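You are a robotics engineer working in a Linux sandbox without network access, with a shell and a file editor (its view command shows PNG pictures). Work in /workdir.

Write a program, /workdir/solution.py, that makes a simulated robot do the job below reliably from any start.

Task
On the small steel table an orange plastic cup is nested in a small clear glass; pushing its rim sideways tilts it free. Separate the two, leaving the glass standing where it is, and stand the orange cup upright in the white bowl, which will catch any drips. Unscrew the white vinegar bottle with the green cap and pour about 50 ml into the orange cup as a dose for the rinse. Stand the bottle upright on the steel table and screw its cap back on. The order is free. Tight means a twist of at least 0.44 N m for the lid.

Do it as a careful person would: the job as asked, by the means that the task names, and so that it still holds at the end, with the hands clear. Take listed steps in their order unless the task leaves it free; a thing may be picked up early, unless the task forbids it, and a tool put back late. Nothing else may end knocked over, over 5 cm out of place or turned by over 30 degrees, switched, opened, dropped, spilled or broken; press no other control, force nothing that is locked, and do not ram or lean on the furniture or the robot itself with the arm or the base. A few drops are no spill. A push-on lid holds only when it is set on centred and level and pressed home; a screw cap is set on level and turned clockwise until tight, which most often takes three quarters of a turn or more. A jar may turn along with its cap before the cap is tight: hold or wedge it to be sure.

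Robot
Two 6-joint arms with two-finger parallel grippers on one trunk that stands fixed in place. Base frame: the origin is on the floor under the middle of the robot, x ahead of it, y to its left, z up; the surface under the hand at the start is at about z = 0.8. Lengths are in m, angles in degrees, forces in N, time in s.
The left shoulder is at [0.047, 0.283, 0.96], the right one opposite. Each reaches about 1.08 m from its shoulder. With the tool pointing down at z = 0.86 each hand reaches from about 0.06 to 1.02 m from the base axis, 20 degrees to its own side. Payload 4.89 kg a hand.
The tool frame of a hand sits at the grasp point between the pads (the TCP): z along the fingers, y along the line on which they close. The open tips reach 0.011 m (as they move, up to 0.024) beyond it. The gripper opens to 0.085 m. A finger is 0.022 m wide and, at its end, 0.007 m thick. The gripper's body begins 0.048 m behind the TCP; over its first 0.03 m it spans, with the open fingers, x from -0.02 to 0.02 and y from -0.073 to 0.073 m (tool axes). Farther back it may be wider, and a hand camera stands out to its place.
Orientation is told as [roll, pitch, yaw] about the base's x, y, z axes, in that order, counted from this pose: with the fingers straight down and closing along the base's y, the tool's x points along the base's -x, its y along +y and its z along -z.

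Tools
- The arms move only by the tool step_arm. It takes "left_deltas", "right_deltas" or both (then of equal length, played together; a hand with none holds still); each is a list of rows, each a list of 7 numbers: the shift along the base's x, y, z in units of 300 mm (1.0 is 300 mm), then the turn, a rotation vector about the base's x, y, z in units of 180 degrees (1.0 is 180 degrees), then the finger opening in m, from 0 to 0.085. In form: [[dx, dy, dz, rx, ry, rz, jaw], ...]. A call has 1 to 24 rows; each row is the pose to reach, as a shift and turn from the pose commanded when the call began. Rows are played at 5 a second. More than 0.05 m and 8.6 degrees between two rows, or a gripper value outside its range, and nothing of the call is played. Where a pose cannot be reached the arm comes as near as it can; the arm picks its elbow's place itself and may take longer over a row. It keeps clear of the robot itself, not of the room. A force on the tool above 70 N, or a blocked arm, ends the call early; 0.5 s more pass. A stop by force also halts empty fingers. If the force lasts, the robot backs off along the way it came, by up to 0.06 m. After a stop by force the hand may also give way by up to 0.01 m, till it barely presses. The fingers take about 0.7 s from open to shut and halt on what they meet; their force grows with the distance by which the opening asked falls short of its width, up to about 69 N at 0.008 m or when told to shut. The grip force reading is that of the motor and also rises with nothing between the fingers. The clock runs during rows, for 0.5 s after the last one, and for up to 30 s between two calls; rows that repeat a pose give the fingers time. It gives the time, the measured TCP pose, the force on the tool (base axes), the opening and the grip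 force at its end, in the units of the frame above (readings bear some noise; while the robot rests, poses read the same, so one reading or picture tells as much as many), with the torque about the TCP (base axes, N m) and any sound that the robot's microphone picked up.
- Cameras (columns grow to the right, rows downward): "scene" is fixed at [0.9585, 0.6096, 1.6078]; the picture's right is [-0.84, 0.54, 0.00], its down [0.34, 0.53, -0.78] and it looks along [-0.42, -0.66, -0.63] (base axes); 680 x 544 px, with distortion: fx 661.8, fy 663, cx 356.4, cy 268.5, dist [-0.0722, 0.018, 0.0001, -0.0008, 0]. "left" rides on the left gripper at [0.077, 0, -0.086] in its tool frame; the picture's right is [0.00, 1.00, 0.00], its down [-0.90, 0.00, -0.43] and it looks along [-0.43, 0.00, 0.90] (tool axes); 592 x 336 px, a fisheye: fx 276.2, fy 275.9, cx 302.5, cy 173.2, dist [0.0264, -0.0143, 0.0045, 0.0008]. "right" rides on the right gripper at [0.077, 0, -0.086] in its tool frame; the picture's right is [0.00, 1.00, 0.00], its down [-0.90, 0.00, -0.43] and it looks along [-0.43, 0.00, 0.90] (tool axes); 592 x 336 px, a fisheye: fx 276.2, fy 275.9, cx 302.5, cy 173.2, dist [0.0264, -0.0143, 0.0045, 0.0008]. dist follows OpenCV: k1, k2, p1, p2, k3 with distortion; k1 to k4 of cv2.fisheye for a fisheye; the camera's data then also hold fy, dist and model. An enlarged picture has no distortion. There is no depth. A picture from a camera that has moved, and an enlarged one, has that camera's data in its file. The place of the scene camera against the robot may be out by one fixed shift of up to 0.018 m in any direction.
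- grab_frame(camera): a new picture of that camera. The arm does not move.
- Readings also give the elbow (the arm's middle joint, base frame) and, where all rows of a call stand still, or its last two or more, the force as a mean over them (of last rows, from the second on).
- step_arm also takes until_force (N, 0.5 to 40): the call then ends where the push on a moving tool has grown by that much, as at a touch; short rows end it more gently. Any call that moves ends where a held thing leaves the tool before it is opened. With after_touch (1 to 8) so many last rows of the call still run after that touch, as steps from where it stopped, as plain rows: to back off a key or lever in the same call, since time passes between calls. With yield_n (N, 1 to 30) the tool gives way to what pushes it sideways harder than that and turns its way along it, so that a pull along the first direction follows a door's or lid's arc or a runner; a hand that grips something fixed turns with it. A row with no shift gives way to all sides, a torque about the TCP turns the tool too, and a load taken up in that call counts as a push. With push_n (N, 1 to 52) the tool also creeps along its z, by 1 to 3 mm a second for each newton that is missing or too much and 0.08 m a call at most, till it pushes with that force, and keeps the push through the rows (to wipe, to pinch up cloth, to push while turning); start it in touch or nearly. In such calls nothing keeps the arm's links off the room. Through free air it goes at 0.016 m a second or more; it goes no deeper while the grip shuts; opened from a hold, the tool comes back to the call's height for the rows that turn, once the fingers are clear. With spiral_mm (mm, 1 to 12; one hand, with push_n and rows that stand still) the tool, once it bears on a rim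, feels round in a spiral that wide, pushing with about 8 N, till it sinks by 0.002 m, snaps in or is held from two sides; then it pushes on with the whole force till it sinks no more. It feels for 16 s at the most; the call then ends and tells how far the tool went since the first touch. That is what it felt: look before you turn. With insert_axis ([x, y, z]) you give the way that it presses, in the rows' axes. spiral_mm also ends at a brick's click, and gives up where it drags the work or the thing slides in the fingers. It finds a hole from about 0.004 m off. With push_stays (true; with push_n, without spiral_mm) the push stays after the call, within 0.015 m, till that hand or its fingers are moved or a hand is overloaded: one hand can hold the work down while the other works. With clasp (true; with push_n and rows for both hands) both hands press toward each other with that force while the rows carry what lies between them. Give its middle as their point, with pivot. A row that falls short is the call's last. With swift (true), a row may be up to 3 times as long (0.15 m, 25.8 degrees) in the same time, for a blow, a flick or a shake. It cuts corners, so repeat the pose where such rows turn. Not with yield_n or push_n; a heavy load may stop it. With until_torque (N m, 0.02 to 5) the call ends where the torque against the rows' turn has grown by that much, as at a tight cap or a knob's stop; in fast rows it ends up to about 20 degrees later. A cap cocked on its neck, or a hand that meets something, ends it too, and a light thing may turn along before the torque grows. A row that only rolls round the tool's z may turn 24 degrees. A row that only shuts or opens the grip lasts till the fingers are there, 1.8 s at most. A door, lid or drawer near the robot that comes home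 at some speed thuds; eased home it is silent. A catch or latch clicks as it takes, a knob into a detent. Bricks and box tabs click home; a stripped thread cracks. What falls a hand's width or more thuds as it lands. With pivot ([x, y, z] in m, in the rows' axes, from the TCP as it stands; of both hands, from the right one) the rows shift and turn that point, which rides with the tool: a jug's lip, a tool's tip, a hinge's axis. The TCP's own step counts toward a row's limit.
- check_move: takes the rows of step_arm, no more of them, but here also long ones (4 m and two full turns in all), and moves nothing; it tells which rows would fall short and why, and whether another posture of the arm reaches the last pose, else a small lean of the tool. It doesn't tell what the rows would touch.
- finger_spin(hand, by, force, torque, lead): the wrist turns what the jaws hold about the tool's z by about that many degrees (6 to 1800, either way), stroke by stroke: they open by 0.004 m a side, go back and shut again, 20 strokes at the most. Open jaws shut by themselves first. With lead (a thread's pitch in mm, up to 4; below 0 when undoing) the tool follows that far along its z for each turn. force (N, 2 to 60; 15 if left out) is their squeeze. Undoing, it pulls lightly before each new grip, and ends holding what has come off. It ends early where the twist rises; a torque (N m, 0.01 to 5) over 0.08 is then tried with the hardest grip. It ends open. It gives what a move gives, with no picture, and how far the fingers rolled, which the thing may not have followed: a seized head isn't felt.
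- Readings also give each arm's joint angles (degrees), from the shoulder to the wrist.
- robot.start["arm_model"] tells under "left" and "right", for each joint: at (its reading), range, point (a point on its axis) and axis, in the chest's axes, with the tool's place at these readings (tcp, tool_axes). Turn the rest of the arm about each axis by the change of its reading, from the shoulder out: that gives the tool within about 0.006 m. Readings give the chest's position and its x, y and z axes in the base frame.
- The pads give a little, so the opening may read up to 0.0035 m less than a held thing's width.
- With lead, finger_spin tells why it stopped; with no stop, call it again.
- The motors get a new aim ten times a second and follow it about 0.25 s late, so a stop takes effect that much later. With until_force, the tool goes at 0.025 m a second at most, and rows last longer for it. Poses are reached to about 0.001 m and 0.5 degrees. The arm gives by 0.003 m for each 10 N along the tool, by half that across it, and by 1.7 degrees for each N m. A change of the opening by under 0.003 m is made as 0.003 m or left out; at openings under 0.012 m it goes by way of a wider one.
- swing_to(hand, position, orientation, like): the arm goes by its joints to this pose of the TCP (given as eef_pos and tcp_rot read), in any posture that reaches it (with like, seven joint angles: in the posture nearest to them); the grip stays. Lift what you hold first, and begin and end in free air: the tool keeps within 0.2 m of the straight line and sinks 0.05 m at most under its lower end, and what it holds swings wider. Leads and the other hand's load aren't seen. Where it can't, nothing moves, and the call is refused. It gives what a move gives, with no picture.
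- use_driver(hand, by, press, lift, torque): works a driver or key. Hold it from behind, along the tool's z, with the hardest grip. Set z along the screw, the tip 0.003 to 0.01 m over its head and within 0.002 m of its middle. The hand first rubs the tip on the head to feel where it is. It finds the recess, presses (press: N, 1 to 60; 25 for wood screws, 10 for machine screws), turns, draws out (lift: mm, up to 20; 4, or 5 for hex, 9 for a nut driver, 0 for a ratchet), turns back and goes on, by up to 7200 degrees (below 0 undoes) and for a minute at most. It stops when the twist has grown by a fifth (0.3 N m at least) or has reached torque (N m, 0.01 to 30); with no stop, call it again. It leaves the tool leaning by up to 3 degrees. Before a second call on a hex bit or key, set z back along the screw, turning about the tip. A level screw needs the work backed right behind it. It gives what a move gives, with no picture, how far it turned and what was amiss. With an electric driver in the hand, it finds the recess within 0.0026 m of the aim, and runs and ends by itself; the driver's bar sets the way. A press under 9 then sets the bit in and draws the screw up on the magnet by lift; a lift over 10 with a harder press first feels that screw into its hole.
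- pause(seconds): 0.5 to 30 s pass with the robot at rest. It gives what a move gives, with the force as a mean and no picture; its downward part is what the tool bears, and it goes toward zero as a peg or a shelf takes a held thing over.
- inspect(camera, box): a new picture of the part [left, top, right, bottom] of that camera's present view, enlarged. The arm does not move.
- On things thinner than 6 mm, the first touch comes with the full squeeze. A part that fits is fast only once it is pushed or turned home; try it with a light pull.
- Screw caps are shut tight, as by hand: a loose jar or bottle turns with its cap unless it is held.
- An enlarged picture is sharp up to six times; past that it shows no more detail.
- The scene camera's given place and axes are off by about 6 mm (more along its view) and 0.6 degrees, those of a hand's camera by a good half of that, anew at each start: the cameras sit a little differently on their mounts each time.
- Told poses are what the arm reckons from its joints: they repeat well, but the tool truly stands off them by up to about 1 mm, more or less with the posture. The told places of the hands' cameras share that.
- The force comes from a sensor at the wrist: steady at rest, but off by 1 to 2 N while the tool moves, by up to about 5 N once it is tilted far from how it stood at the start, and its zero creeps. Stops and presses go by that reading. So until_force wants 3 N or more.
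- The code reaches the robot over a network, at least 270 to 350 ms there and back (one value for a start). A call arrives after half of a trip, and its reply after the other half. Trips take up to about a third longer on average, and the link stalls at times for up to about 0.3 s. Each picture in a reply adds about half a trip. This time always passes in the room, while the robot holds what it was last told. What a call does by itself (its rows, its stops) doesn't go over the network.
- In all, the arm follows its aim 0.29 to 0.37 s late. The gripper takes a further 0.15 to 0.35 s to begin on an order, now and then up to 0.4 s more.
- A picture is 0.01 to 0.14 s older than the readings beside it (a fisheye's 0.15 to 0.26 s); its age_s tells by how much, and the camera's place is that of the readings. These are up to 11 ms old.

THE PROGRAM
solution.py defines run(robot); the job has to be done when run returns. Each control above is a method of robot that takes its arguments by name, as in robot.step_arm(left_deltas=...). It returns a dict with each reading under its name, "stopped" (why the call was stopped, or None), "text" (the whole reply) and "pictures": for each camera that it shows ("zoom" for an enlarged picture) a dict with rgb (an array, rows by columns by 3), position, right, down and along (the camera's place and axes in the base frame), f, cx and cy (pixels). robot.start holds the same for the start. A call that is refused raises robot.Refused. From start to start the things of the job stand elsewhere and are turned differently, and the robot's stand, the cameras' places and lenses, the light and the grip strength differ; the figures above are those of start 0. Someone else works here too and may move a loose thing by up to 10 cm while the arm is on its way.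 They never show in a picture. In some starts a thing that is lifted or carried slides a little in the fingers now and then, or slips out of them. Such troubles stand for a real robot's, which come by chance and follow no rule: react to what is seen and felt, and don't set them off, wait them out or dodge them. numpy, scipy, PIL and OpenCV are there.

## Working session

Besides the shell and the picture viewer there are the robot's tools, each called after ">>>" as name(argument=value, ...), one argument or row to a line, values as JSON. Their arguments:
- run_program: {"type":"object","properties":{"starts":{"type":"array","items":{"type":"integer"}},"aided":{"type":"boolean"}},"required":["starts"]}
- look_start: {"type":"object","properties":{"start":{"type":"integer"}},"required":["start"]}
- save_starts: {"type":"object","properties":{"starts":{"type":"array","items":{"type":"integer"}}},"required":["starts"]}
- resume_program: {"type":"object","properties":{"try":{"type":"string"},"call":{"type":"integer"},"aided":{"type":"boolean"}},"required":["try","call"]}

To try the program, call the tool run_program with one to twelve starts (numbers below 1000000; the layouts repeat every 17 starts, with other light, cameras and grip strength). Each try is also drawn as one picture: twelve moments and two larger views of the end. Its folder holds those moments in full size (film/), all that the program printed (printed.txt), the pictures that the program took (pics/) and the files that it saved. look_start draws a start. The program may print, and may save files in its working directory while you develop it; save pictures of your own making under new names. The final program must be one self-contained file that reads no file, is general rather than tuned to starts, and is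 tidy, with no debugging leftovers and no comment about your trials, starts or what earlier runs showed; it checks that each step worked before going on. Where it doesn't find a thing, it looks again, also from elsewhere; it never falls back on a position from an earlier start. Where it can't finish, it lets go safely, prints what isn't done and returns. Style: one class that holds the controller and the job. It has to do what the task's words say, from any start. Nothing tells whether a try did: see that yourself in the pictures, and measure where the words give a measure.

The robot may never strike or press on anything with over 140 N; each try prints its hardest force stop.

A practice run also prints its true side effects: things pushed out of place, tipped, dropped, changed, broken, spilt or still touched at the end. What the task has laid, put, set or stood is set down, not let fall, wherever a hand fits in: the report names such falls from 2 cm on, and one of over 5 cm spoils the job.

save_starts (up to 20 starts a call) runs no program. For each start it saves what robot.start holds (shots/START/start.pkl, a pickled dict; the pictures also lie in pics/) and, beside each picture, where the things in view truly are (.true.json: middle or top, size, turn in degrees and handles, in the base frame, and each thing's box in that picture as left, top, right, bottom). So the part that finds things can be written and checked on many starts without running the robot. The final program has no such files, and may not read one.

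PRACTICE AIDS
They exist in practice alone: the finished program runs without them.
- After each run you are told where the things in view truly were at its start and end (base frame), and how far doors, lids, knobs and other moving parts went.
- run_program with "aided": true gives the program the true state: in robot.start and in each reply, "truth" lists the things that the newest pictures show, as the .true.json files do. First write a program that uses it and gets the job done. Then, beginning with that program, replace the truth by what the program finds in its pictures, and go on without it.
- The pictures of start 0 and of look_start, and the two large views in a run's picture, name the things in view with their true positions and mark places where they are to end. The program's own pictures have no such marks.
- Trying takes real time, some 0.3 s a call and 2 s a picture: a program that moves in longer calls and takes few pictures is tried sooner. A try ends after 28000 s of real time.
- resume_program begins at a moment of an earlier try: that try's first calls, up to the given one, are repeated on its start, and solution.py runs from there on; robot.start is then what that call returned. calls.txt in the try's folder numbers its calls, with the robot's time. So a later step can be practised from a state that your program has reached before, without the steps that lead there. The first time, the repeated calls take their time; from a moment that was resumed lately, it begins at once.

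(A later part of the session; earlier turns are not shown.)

>>> run_program(
  starts=[200,201,202,203,204,205,206,207,208,209,210,211],
  aided=false,
)

```text
start 200: the program ran to its end; ended at 369 s after 201 calls; force stops 0; side effects: none; picture: runs/026_start200/film.png
truly, at the start (base frame, m): dosing cup middle [0.79, -0.065, 0.843], turned 90.0 degrees; breakfast bowl middle [0.459, -0.031, 0.827], turned 70.0 degrees; cleaning vinegar bottle middle [0.557, 0.101, 0.904], turned -83.0 degrees; ware table top [0.65, 0.03, 0.8], turned 90.0 degrees; stud press lever middle [0.649, -0.38, 1.089], turned to -0.0 degrees (shut 0.0, open 19.0); lid middle [0.557, 0.101, 1.0], turned -83.0 degrees; press ram middle [0.69, -0.38, 0.991], slid to -0.0 (shut 0.0, open 0.042); apron strap middle [0.548, -0.375, 0.862], its own corners [[0.586, -0.509, 0.861], [0.594, -0.249, 0.861], [0.523, -0.243, 0.861], [0.514, -0.501, 0.862]], 100% lying open; lid middle [0.94, -0.27, 1.11], turned -100.0 degrees
truly, at the end (base frame, m): dosing cup middle [0.459, -0.029, 0.839], turned 105.0 degrees; breakfast bowl middle [0.459, -0.031, 0.827], turned 70.0 degrees; cleaning vinegar bottle middle [0.559, 0.103, 0.904], turned -94.0 degrees; ware table top [0.65, 0.03, 0.8], turned 90.0 degrees; stud press lever middle [0.649, -0.38, 1.089], turned to -0.0 degrees (shut 0.0, open 19.0); lid middle [0.559, 0.103, 1.001], turned -64.0 degrees; press ram middle [0.69, -0.38, 0.991], slid to -0.0 (shut 0.0, open 0.042)
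truly, parts that move: stud press lever turns from 0 (shut) to 19 (open) degrees: -0 at the start, -0 to -0 on the way, -0 at the end; press ram slides from 0 (shut) to 42 (open) mm: -0 at the start, -0 to -0 on the way, -0 at the end
The orange cup holds about 54 ml.

start 201: the program ran to its end; ended at 447 s after 247 calls; force stops 0; side effects: none; picture: runs/026_start201/film.png
truly, at the start (base frame, m): dosing cup middle [0.74, 0.104, 0.843], turned 90.0 degrees; breakfast bowl middle [0.601, 0.055, 0.827], turned 54.0 degrees; cleaning vinegar bottle middle [0.448, 0.207, 0.904], turned 111.0 degrees; ware table top [0.6, 0.03, 0.8], turned 90.0 degrees; stud press lever middle [0.599, -0.38, 1.089], turned to -0.0 degrees (shut 0.0, open 19.0); lid middle [0.448, 0.207, 1.0], turned 111.0 degrees; press ram middle [0.64, -0.38, 0.991], slid to -0.0 (shut 0.0, open 0.042); apron strap middle [0.498, -0.375, 0.862], its own corners [[0.536, -0.509, 0.861], [0.544, -0.249, 0.861], [0.473, -0.243, 0.861], [0.464, -0.501, 0.862]], 100% lying open
truly, at the end (base frame, m): dosing cup middle [0.6, 0.056, 0.839], turned 75.0 degrees; breakfast bowl middle [0.601, 0.055, 0.827], turned 54.0 degrees; cleaning vinegar bottle middle [0.447, 0.21, 0.904], turned 96.0 degrees; ware table top [0.6, 0.03, 0.8], turned 90.0 degrees; lid middle [0.447, 0.21, 1.001], turned 130.0 degrees; stud press lever middle [0.599, -0.38, 1.089], turned to -0.0 degrees (shut 0.0, open 19.0); press ram middle [0.64, -0.38, 0.991], slid to -0.0 (shut 0.0, open 0.042); apron strap middle [0.498, -0.375, 0.862], its own corners [[0.536, -0.509, 0.861], [0.544, -0.249, 0.861], [0.473, -0.243, 0.861], [0.464, -0.501, 0.862]], 100% lying open
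truly, parts that move: stud press lever turns from 0 (shut) to 19 (open) degrees: -0 at the start, -0 to -0 on the way, -0 at the end; press ram slides from 0 (shut) to 42 (open) mm: -0 at the start, -0 to -0 on the way, -0 at the end
pour: the bottle has slid in the fingers
return bottle: the left arm was stopped: stopped in row 2 (left hand): the held thing left the tool; the commanded pose is now the measured one
return bottle: the left arm was stopped: stopped in row 4 (left hand): the held thing left the tool; the commanded pose is now the measured one
The orange cup holds about 53 ml.

start 202: the program ran to its end; ended at 403 s after 224 calls; force stops 0; side effects: none; picture: runs/026_start202/film.png
truly, at the start (base frame, m): dosing cup middle [0.79, 0.19, 0.843], turned 90.0 degrees; breakfast bowl middle [0.586, -0.022, 0.827], turned -124.0 degrees; cleaning vinegar bottle middle [0.485, 0.24, 0.904], turned -146.0 degrees; ware table top [0.65, 0.08, 0.8], turned 90.0 degrees; lid middle [0.485, 0.24, 1.0], turned -146.0 degrees; stud press lever middle [0.649, -0.33, 1.089], turned to -0.0 degrees (shut 0.0, open 19.0)
truly, at the end (base frame, m): dosing cup middle [0.585, -0.022, 0.839], turned 75.0 degrees; breakfast bowl middle [0.586, -0.022, 0.827], turned -124.0 degrees; cleaning vinegar bottle middle [0.482, 0.24, 0.904], turned -146.0 degrees; ware table top [0.65, 0.08, 0.8], turned 90.0 degrees; lid middle [0.482, 0.24, 1.001], turned -74.0 degrees; stud press lever middle [0.649, -0.33, 1.089], turned to -0.0 degrees (shut 0.0, open 19.0); press ram middle [0.69, -0.33, 0.991], slid to -0.0 (shut 0.0, open 0.042); apron strap middle [0.548, -0.325, 0.862], its own corners [[0.586, -0.459, 0.861], [0.594, -0.199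, 0.861], [0.523, -0.193, 0.861], [0.514, -0.451, 0.862]], 100% lying open
truly, parts that move: stud press lever turns from 0 (shut) to 19 (open) degrees: -0 at the start, -0 to -0 on the way, -0 at the end; press ram slides from 0 (shut) to 42 (open) mm: -0 at the start, -0 to -0 on the way, -0 at the end
The orange cup holds about 52 ml.

start 203: the program ran to its end; ended at 401 s after 214 calls; force stops 0; side effects: none; picture: runs/026_start203/film.png
truly, at the start (base frame, m): dosing cup middle [0.676, 0.02, 0.843], turned 90.0 degrees; breakfast bowl middle [0.458, -0.025, 0.827], turned 26.0 degrees; cleaning vinegar bottle middle [0.373, 0.116, 0.904], turned -76.0 degrees; ware table top [0.65, 0.03, 0.8], turned 90.0 degrees; stud press lever middle [0.649, -0.38, 1.089], turned to -0.0 degrees (shut 0.0, open 19.0); lid middle [0.373, 0.116, 1.0], turned -76.0 degrees; press ram middle [0.69, -0.38, 0.991], slid to -0.0 (shut 0.0, open 0.042); apron strap middle [0.548, -0.375, 0.862], its own corners [[0.586, -0.509, 0.861], [0.594, -0.249, 0.861], [0.523, -0.243, 0.861], [0.514, -0.501, 0.862]], 100% lying open; small glass middle [0.676, 0.02, 0.825], turned 90.0 degrees; breakfast cup middle [0.796, -0.046, 0.838], turned 90.0 degrees; lid middle [0.94, -0.27, 1.11], turned -100.0 degrees
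truly, at the end (base frame, m): dosing cup middle [0.459, -0.027, 0.839], turned 75.0 degrees; breakfast bowl middle [0.458, -0.025, 0.827], turned 26.0 degrees; cleaning vinegar bottle middle [0.373, 0.115, 0.904], turned -80.0 degrees; ware table top [0.65, 0.03, 0.8], turned 90.0 degrees; stud press lever middle [0.649, -0.38, 1.089], turned to -0.0 degrees (shut 0.0, open 19.0); lid middle [0.373, 0.115, 1.001], turned -78.0 degrees; press ram middle [0.69, -0.38, 0.991], slid to -0.0 (shut 0.0, open 0.042)
truly, parts that move: stud press lever turns from 0 (shut) to 19 (open) degrees: -0 at the start, -0 to -0 on the way, -0 at the end; press ram slides from 0 (shut) to 42 (open) mm: -0 at the start, -0 to -0 on the way, -0 at the end
The orange cup holds about 52 ml.

start 204: the program ran to its end; ended at 408 s after 224 calls; force stops 0; side effects: none; picture: runs/026_start204/film.png
truly, at the start (base frame, m): dosing cup middle [0.74, 0.16, 0.843], turned 90.0 degrees; breakfast bowl middle [0.426, 0.132, 0.827], turned -150.0 degrees; cleaning vinegar bottle middle [0.593, 0.033, 0.904], turned 105.0 degrees; ware table top [0.6, 0.03, 0.8], turned 90.0 degrees; stud press lever middle [0.599, -0.38, 1.089], turned to -0.0 degrees (shut 0.0, open 19.0); lid middle [0.593, 0.033, 1.0], turned 105.0 degrees; press ram middle [0.64, -0.38, 0.991], slid to -0.0 (shut 0.0, open 0.042); apron strap middle [0.498, -0.375, 0.862], its own corners [[0.536, -0.509, 0.861], [0.544, -0.249, 0.861], [0.473, -0.243, 0.861], [0.464, -0.501, 0.862]], 100% lying open; small glass middle [0.74, 0.16, 0.825], turned 90.0 degrees
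truly, at the end (base frame, m): dosing cup middle [0.425, 0.133, 0.839], turned 72.0 degrees; breakfast bowl middle [0.426, 0.132, 0.827], turned -150.0 degrees; cleaning vinegar bottle middle [0.595, 0.037, 0.904], turned 115.0 degrees; ware table top [0.6, 0.03, 0.8], turned 90.0 degrees; stud press lever middle [0.599, -0.38, 1.089], turned to -0.0 degrees (shut 0.0, open 19.0); lid middle [0.595, 0.037, 1.001], turned 168.0 degrees; press ram middle [0.64, -0.38, 0.991], slid to -0.0 (shut 0.0, open 0.042); apron strap middle [0.498, -0.375, 0.862], its own corners [[0.536, -0.509, 0.861], [0.544, -0.249, 0.861], [0.473, -0.243, 0.861], [0.464, -0.501, 0.862]], 100% lying open
truly, parts that move: stud press lever turns from 0 (shut) to 19 (open) degrees: -0 at the start, -0 to -0 on the way, -0 at the end; press ram slides from 0 (shut) to 42 (open) mm: -0 at the start, -0 to -0 on the way, -0 at the end
The orange cup holds about 51 ml.

start 205: the program ran to its end; ended at 402 s after 222 calls; force stops 0; side effects: none; picture: runs/026_start205/film.png
truly, at the start (base frame, m): dosing cup middle [0.74, 0.211, 0.843], turned 90.0 degrees; breakfast bowl middle [0.582, 0.14, 0.827], turned 32.0 degrees; cleaning vinegar bottle middle [0.316, 0.163, 0.904], turned 33.0 degrees; ware table top [0.6, 0.08, 0.8], turned 90.0 degrees; lid middle [0.316, 0.163, 1.0], turned 33.0 degrees; stud press lever middle [0.599, -0.33, 1.089], turned to -0.0 degrees (shut 0.0, open 19.0); press ram middle [0.64, -0.33, 0.991], slid to -0.0 (shut 0.0, open 0.042); apron strap middle [0.498, -0.325, 0.862], its own corners [[0.536, -0.459, 0.861], [0.544, -0.199, 0.861], [0.473, -0.193, 0.861], [0.464, -0.451, 0.862]], 100% lying open
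truly, at the end (base frame, m): dosing cup middle [0.582, 0.14, 0.839], turned 75.0 degrees; breakfast bowl middle [0.582, 0.14, 0.827], turned 32.0 degrees; cleaning vinegar bottle middle [0.316, 0.162, 0.904], turned 25.0 degrees; ware table top [0.6, 0.08, 0.8], turned 90.0 degrees; stud press lever middle [0.599, -0.33, 1.089], turned to -0.0 degrees (shut 0.0, open 19.0); lid middle [0.316, 0.162, 1.001], turned 117.0 degrees; press ram middle [0.64, -0.33, 0.991], slid to -0.0 (shut 0.0, open 0.042); apron strap middle [0.498, -0.325, 0.862], its own corners [[0.536, -0.459, 0.861], [0.544, -0.199, 0.861], [0.473, -0.193, 0.861], [0.464, -0.451, 0.862]], 100% lying open
truly, parts that move: stud press lever turns from 0 (shut) to 19 (open) degrees: -0 at the start, -0 to -0 on the way, -0 at the end; press ram slides from 0 (shut) to 42 (open) mm: -0 at the start, -0 to -0 on the way, -0 at the end
The orange cup holds about 51 ml.

start 206: the program ran to its end; ended at 435 s after 244 calls; force stops 0; side effects: none; picture: runs/026_start206/film.png
truly, at the start (base frame, m): dosing cup middle [0.74, 0.002, 0.843], turned 90.0 degrees; breakfast bowl middle [0.592, -0.169, 0.827], turned -157.0 degrees; cleaning vinegar bottle middle [0.362, -0.109, 0.904], turned -152.0 degrees; ware table top [0.6, -0.02, 0.8], turned 90.0 degrees; stud press lever middle [0.599, -0.43, 1.089], turned to -0.0 degrees (shut 0.0, open 19.0); lid middle [0.362, -0.109, 1.0], turned -152.0 degrees; press ram middle [0.64, -0.43, 0.991], slid to -0.0 (shut 0.0, open 0.042); apron strap middle [0.498, -0.425, 0.862], its own corners [[0.536, -0.559, 0.861], [0.544, -0.299, 0.861], [0.473, -0.293, 0.861], [0.464, -0.551, 0.862]], 100% lying open; lid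 middle [0.89, -0.32, 1.11], turned -100.0 degrees
truly, at the end (base frame, m): dosing cup middle [0.59, -0.169, 0.839], turned 76.0 degrees; breakfast bowl middle [0.592, -0.169, 0.827], turned -157.0 degrees; cleaning vinegar bottle middle [0.363, -0.11, 0.904], turned -155.0 degrees; ware table top [0.6, -0.02, 0.8], turned 90.0 degrees; lid middle [0.363, -0.11, 1.0], turned -96.0 degrees; stud press lever middle [0.599, -0.43, 1.089], turned to -0.0 degrees (shut 0.0, open 19.0); press ram middle [0.64, -0.43, 0.991], slid to -0.0 (shut 0.0, open 0.042); apron strap middle [0.498, -0.425, 0.862], its own corners [[0.536, -0.559, 0.861], [0.544, -0.299, 0.861], [0.473, -0.293, 0.861], [0.464, -0.551, 0.862]], 100% lying open
truly, parts that move: stud press lever turns from 0 (shut) to 19 (open) degrees: -0 at the start, -0 to -0 on the way, -0 at the end; press ram slides from 0 (shut) to 42 (open) mm: -0 at the start, -0 to -0 on the way, -0 at the end
The orange cup holds about 55 ml.

start 207: the program ran to its end; ended at 421 s after 228 calls; force stops 0; side effects: none; picture: runs/026_start207/film.png
truly, at the start (base frame, m): dosing cup middle [0.79, -0.08, 0.843], turned 90.0 degrees; breakfast bowl middle [0.569, 0.072, 0.827], turned 179.0 degrees; cleaning vinegar bottle middle [0.438, 0.035, 0.904], turned -138.0 degrees; ware table top [0.65, -0.02, 0.8], turned 90.0 degrees; lid middle [0.438, 0.035, 1.0], turned -138.0 degrees; stud press lever middle [0.649, -0.43, 1.089], turned to -0.0 degrees (shut 0.0, open 19.0); press ram middle [0.69, -0.43, 0.991], slid to -0.0 (shut 0.0, open 0.042); apron strap middle [0.548, -0.425, 0.862], its own corners [[0.586, -0.559, 0.861], [0.594, -0.299, 0.861], [0.523, -0.293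, 0.861], [0.514, -0.551, 0.862]], 100% lying open; small glass middle [0.79, -0.08, 0.825], turned 90.0 degrees; lid middle [0.94, -0.32, 1.11], turned -100.0 degrees
truly, at the end (base frame, m): dosing cup middle [0.568, 0.073, 0.839], turned 106.0 degrees; breakfast bowl middle [0.569, 0.072, 0.827], turned 179.0 degrees; cleaning vinegar bottle middle [0.438, 0.038, 0.904], turned -145.0 degrees; ware table top [0.65, -0.02, 0.8], turned 90.0 degrees; stud press lever middle [0.649, -0.43, 1.089], turned to -0.0 degrees (shut 0.0, open 19.0); lid middle [0.438, 0.038, 1.001], turned -108.0 degrees
truly, parts that move: stud press lever turns from 0 (shut) to 19 (open) degrees: -0 at the start, -0 to -0 on the way, -0 at the end; press ram slides from 0 (shut) to 42 (open) mm: -0 at the start, -0 to -0 on the way, -0 at the end
pour: the bottle has slid in the fingers
The orange cup holds about 51 ml.

start 208: the program ran to its end; ended at 439 s after 235 calls; force stops 0; side effects: none; picture: runs/026_start208/film.png
truly, at the start (base frame, m): dosing cup middle [0.656, 0.07, 0.843], turned 90.0 degrees; breakfast bowl middle [0.453, -0.075, 0.827], turned 96.0 degrees; cleaning vinegar bottle middle [0.281, 0.167, 0.904], turned -79.0 degrees; ware table top [0.6, 0.08, 0.8], turned 90.0 degrees; stud press lever middle [0.599, -0.33, 1.089], turned to -0.0 degrees (shut 0.0, open 19.0); press ram middle [0.64, -0.33, 0.991], slid to -0.0 (shut 0.0, open 0.042); lid middle [0.281, 0.167, 1.0], turned -79.0 degrees; apron strap middle [0.498, -0.325, 0.862], its own corners [[0.536, -0.459, 0.861], [0.544, -0.199, 0.861], [0.473, -0.193, 0.861], [0.464, -0.451, 0.862]], 100% lying open; small glass middle [0.656, 0.07, 0.825],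 turned 90.0 degrees
truly, at the end (base frame, m): dosing cup middle [0.455, -0.076, 0.839], turned 80.0 degrees; breakfast bowl middle [0.453, -0.075, 0.827], turned 96.0 degrees; cleaning vinegar bottle middle [0.369, 0.148, 0.904], turned -85.0 degrees; ware table top [0.6, 0.08, 0.8], turned 90.0 degrees; stud press lever middle [0.599, -0.33, 1.089], turned to -0.0 degrees (shut 0.0, open 19.0); lid middle [0.369, 0.148, 1.001], turned -137.0 degrees; press ram middle [0.64, -0.33, 0.991], slid to -0.0 (shut 0.0, open 0.042); apron strap middle [0.498, -0.325, 0.862], its own corners [[0.536, -0.459, 0.861], [0.544, -0.199, 0.861], [0.473, -0.193, 0.861], [0.464, -0.451, 0.862]], 100% lying open
truly, parts that move: stud press lever turns from 0 (shut) to 19 (open) degrees: -0 at the start, -0 to -0 on the way, -0 at the end; press ram slides from 0 (shut) to 42 (open) mm: -0 at the start, -0 to -0 on the way, -0 at the end
The orange cup holds about 49 ml.

start 209: the program ran to its end; ended at 374 s after 212 calls; force stops 0; side effects: none; picture: runs/026_start209/film.png
truly, at the start (base frame, m): dosing cup middle [0.79, -0.105, 0.843], turned 90.0 degrees; breakfast bowl middle [0.727, 0.081, 0.827], turned 95.0 degrees; cleaning vinegar bottle middle [0.373, -0.097, 0.904], turned 19.0 degrees; ware table top [0.65, -0.02, 0.8], turned 90.0 degrees; stud press lever middle [0.649, -0.43, 1.089], turned to -0.0 degrees (shut 0.0, open 19.0); lid middle [0.373, -0.097, 1.0], turned 19.0 degrees; press ram middle [0.69, -0.43, 0.991], slid to -0.0 (shut 0.0, open 0.042); apron strap middle [0.548, -0.425, 0.862], its own corners [[0.586, -0.559, 0.861], [0.594, -0.299, 0.861], [0.523, -0.293, 0.861], [0.514, -0.551, 0.862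]], 100% lying open; lid middle [0.94, -0.32, 1.11], turned -100.0 degrees; small glass middle [0.79, -0.105, 0.825], turned 90.0 degrees; softener bottle middle [0.94, -0.32, 0.989], turned -100.0 degrees
truly, at the end (base frame, m): dosing cup middle [0.729, 0.081, 0.839], turned 105.0 degrees; breakfast bowl middle [0.727, 0.081, 0.827], turned 95.0 degrees; cleaning vinegar bottle middle [0.371, -0.099, 0.904], turned 24.0 degrees; ware table top [0.65, -0.02, 0.8], turned 90.0 degrees; lid middle [0.371, -0.099, 1.0], turned 56.0 degrees; stud press lever middle [0.649, -0.43, 1.089], turned to -0.0 degrees (shut 0.0, open 19.0)
truly, parts that move: stud press lever turns from 0 (shut) to 19 (open) degrees: -0 at the start, -0 to -0 on the way, -0 at the end; press ram slides from 0 (shut) to 42 (open) mm: -0 at the start, -0 to -0 on the way, -0 at the end
The orange cup holds about 51 ml.

start 210: the program ran to its end; ended at 388 s after 202 calls; force stops 0; side effects: none; picture: runs/026_start210/film.png
truly, at the start (base frame, m): dosing cup middle [0.739, 0.07, 0.843], turned 90.0 degrees; breakfast bowl middle [0.433, 0.203, 0.827], turned 15.0 degrees; cleaning vinegar bottle middle [0.477, 0.018, 0.904], turned -10.0 degrees; ware table top [0.65, 0.08, 0.8], turned 90.0 degrees; lid middle [0.477, 0.018, 1.0], turned -10.0 degrees; stud press lever middle [0.649, -0.33, 1.089], turned to -0.0 degrees (shut 0.0, open 19.0); press ram middle [0.69, -0.33, 0.991], slid to -0.0 (shut 0.0, open 0.042); apron strap middle [0.548, -0.325, 0.862], its own corners [[0.586, -0.459, 0.861], [0.594, -0.199, 0.861], [0.523, -0.193, 0.861], [0.514, -0.451, 0.862]], 100% lying open
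truly, at the end (base frame, m): dosing cup middle [0.433, 0.203, 0.839], turned 105.0 degrees; breakfast bowl middle [0.433, 0.203, 0.827], turned 15.0 degrees; cleaning vinegar bottle middle [0.476, 0.02, 0.904], turned -5.0 degrees; ware table top [0.65, 0.08, 0.8], turned 90.0 degrees; stud press lever middle [0.649, -0.33, 1.089], turned to -0.0 degrees (shut 0.0, open 19.0); lid middle [0.476, 0.02, 1.001], turned -37.0 degrees; press ram middle [0.69, -0.33, 0.991], slid to -0.0 (shut 0.0, open 0.042); apron strap middle [0.548, -0.325, 0.862], its own corners [[0.586, -0.459, 0.861], [0.594, -0.199, 0.861], [0.523, -0.193, 0.861], [0.514, -0.451, 0.862]], 100% lying open
truly, parts that move: stud press lever turns from 0 (shut) to 19 (open) degrees: -0 at the start, -0 to -0 on the way, -0 at the end; press ram slides from 0 (shut) to 42 (open) mm: -0 at the start, -0 to -0 on the way, -0 at the end
The orange cup holds about 49 ml.

start 211: the program ran to its end; ended at 367 s after 196 calls; force stops 0; side effects: none; picture: runs/026_start211/film.png
truly, at the start (base frame, m): dosing cup middle [0.74, -0.045, 0.843], turned 90.0 degrees; breakfast bowl middle [0.669, 0.105, 0.827], turned 104.0 degrees; cleaning vinegar bottle middle [0.496, -0.111, 0.904], turned -32.0 degrees; ware table top [0.6, 0.03, 0.8], turned 90.0 degrees; stud press lever middle [0.599, -0.38, 1.089], turned to -0.0 degrees (shut 0.0, open 19.0); lid middle [0.496, -0.111, 1.0], turned -32.0 degrees; press ram middle [0.64, -0.38, 0.991], slid to -0.0 (shut 0.0, open 0.042); apron strap middle [0.498, -0.375, 0.862], its own corners [[0.536, -0.509, 0.861], [0.544, -0.249, 0.861], [0.473, -0.243, 0.861], [0.464, -0.501, 0.862]], 100% lying open; lid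 middle [0.89, -0.27, 1.11], turned -100.0 degrees; softener bottle middle [0.89, -0.27, 0.989], turned -100.0 degrees; press stud middle [0.73, -0.485, 0.863], turned 90.0 degrees
truly, at the end (base frame, m): dosing cup middle [0.668, 0.104, 0.839], turned 105.0 degrees; breakfast bowl middle [0.669, 0.105, 0.827], turned 104.0 degrees; cleaning vinegar bottle middle [0.496, -0.114, 0.904], turned -33.0 degrees; ware table top [0.6, 0.03, 0.8], turned 90.0 degrees; stud press lever middle [0.599, -0.38, 1.089], turned to -0.0 degrees (shut 0.0, open 19.0); lid middle [0.496, -0.114, 1.001], turned 27.0 degrees; press ram middle [0.64, -0.38, 0.991], slid to -0.0 (shut 0.0, open 0.042); apron strap middle [0.498, -0.375, 0.862], its own corners [[0.536, -0.509, 0.861], [0.544, -0.249, 0.861], [0.473, -0.243, 0.861], [0.464, -0.501, 0.862]], 100% lying open
truly, parts that move: stud press lever turns from 0 (shut) to 19 (open) degrees: -0 at the start, -0 to -0 on the way, -0 at the end; press ram slides from 0 (shut) to 42 (open) mm: -0 at the start, -0 to -0 on the way, -0 at the end
The orange cup holds about 48 ml.
```

```bash
cd /workdir && cat runs/026_start201/printed.txt && cut -c1-210 runs/026_start201/calls.txt | sed -n 85,150p; ls runs/026_start201/pics | sed -n 60,140p | tr '\n' ' '
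```

```text
pour: the bottle has slid in the fingers
return bottle: the left arm was stopped: stopped in row 2 (left hand): the held thing left the tool; the commanded pose is now the measured one
return bottle: the left arm was stopped: stopped in row 4 (left hand): the held thing left the tool; the commanded pose is now the measured one
The orange cup holds about 53 ml.
85 187.0 s pause
86 187.3 s grab_frame
87 188.0 s inspect
88 189.8 s step_arm
89 192.3 s pause
90 192.7 s grab_frame
91 193.3 s inspect
92 195.0 s step_arm
93 197.3 s pause
94 198.8 s step_arm
95 200.6 s step_arm
96 204.0 s step_arm
97 204.4 s grab_frame
98 205.1 s grab_frame
99 207.8 s step_arm
100 212.6 s step_arm
101 213.0 s inspect
102 215.4 s step_arm
103 215.7 s inspect
104 220.1 s step_arm
105 220.5 s inspect
106 222.7 s step_arm
107 224.5 s step_arm
108 229.1 s step_arm
109 229.5 s inspect
110 230.1 s grab_frame
111 232.7 s step_arm
112 233.1 s inspect
113 236.3 s step_arm
114 236.7 s inspect
115 241.4 s step_arm
116 241.8 s inspect
117 245.8 s step_arm
118 246.2 s inspect
119 248.0 s step_arm
120 248.3 s inspect
121 248.9 s inspect
122 250.3 s step_arm
123 250.7 s inspect
124 252.1 s step_arm
125 252.5 s inspect
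126 253.8 s step_arm
127 254.2 s inspect
128 254.8 s inspect
129 256.4 s step_arm
130 256.7 s inspect
131 258.1 s step_arm
132 258.5 s inspect
133 259.9 s step_arm
134 260.3 s inspect
135 260.8 s inspect
136 262.2 s step_arm
137 262.6 s inspect
138 263.9 s step_arm
139 264.4 s inspect
140 265.7 s step_arm
141 266.1 s inspect
142 266.6 s inspect
143 268.1 s step_arm
144 268.5 s inspect
145 269.9 s step_arm
146 270.3 s inspect
147 271.7 s step_arm
148 272.1 s inspect
149 272.7 s inspect
150 274.1 s step_arm
073_zoom.png 075_zoom.json 075_zoom.png 080_zoom.json 080_zoom.png 087_zoom.json 087_zoom.png 088_scene.json 088_scene.png 091_zoom.json 091_zoom.png 097_zoom.json 097_zoom.png 101_zoom.json 101_zoom.png 102_scene.json 102_scene.png 104_zoom.json 104_zoom.png 106_scene.json 106_scene.png 107_zoom.json 107_zoom.png 110_scene.json 110_scene.png 111_zoom.json 111_zoom.png 118_scene.json 118_scene.png 119_scene.json 119_scene.png 122_zoom.json 122_zoom.png 124_zoom.json 124_zoom.png 127_zoom.json 127_zoom.png 131_zoom.json 131_zoom.png 132_scene.json 132_scene.png 134_zoom.json 134_zoom.png 136_zoom.json 136_zoom.png 138_zoom.json 138_zoom.png 141_zoom.json 141_zoom.png 143_zoom.json 143_zoom.png 144_zoom.json 144_zoom.png 146_zoom.json 146_zoom.png 148_zoom.json 148_zoom.png 150_zoom.json 150_zoom.png 151_zoom.json 151_zoom.png 153_zoom.json 153_zoom.png 155_zoom.json 155_zoom.png 158_zoom.json 158_zoom.png 159_zoom.json 159_zoom.png 161_zoom.json 161_zoom.png 163_zoom.json 163_zoom.png 165_zoom.json 165_zoom.png 166_zoom.json 166_zoom.png 168_zoom.json 168_zoom.png 170_zoom.json 170_zoom.png 
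```

View /workdir/runs/026_start201/film.png

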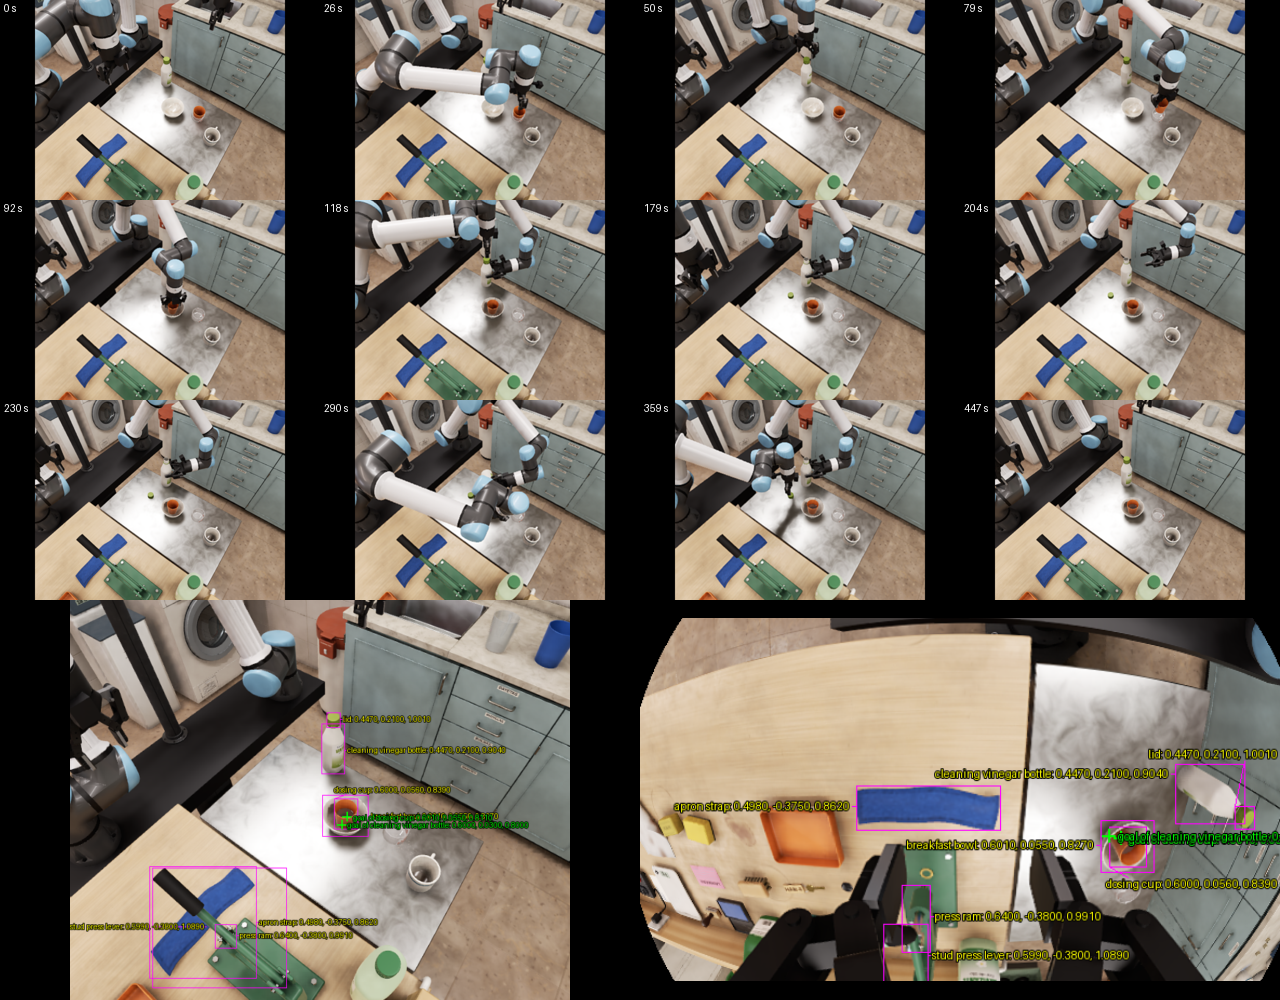

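```bash
cd /workdir && cut -c1-210 runs/026_start201/calls.txt | sed -n 72,86p; cat mont.py; python3 - <<'E'
import cv2,numpy as np
fs=['097_zoom','101_zoom','102_scene','104_zoom','106_scene','107_zoom','110_scene','111_zoom','118_scene']
ims=[]
for f in fs:
    im=cv2.imread(f'/workdir/runs/026_start201/pics/{f}.png')
    if 'scene' in f: im=im[60:460,100:500]
    im=cv2.resize(im,(400,400)); cv2.putText(im,f,(5,20),0,0.7,(0,255,255),2); ims.append(im)
cv2.imwrite('/workdir/m.png',np.vstack([np.hstack(ims[i:i+3]) for i in (0,3,6)]))
E
```

```text
72 163.5 s step_arm
73 163.9 s inspect
74 166.1 s step_arm
75 168.6 s step_arm
76 170.6 s step_arm
77 173.1 s step_arm
78 173.4 s inspect
79 178.7 s step_arm
80 180.5 s step_arm
81 180.9 s inspect
82 181.5 s grab_frame
83 184.1 s step_arm
84 184.4 s inspect
85 187.0 s pause
86 187.3 s grab_frame
import sys
from PIL import Image, ImageDraw
def mont(out,files,cols=3,w=None):
    ims=[Image.open(f).convert('RGB') for f in files]
    if w: ims=[i.resize((w,int(i.height*w/i.width))) for i in ims]
    W=max(i.width for i in ims);H=max(i.height for i in ims)
    rows=(len(ims)+cols-1)//cols
    m=Image.new('RGB',(W*min(cols,len(ims)),H*rows))
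    for k,i in enumerate(ims):
        ImageDraw.Draw(i).text((3,3),'/'.join(files[k].split('/')[-3::2]),fill=(255,0,0))
        m.paste(i,((k%cols)*W,(k//cols)*H))
    m.save(out)
if __name__=='__main__':
    mont(sys.argv[1],sys.argv[4:],int(sys.argv[2]),int(sys.argv[3]))
```

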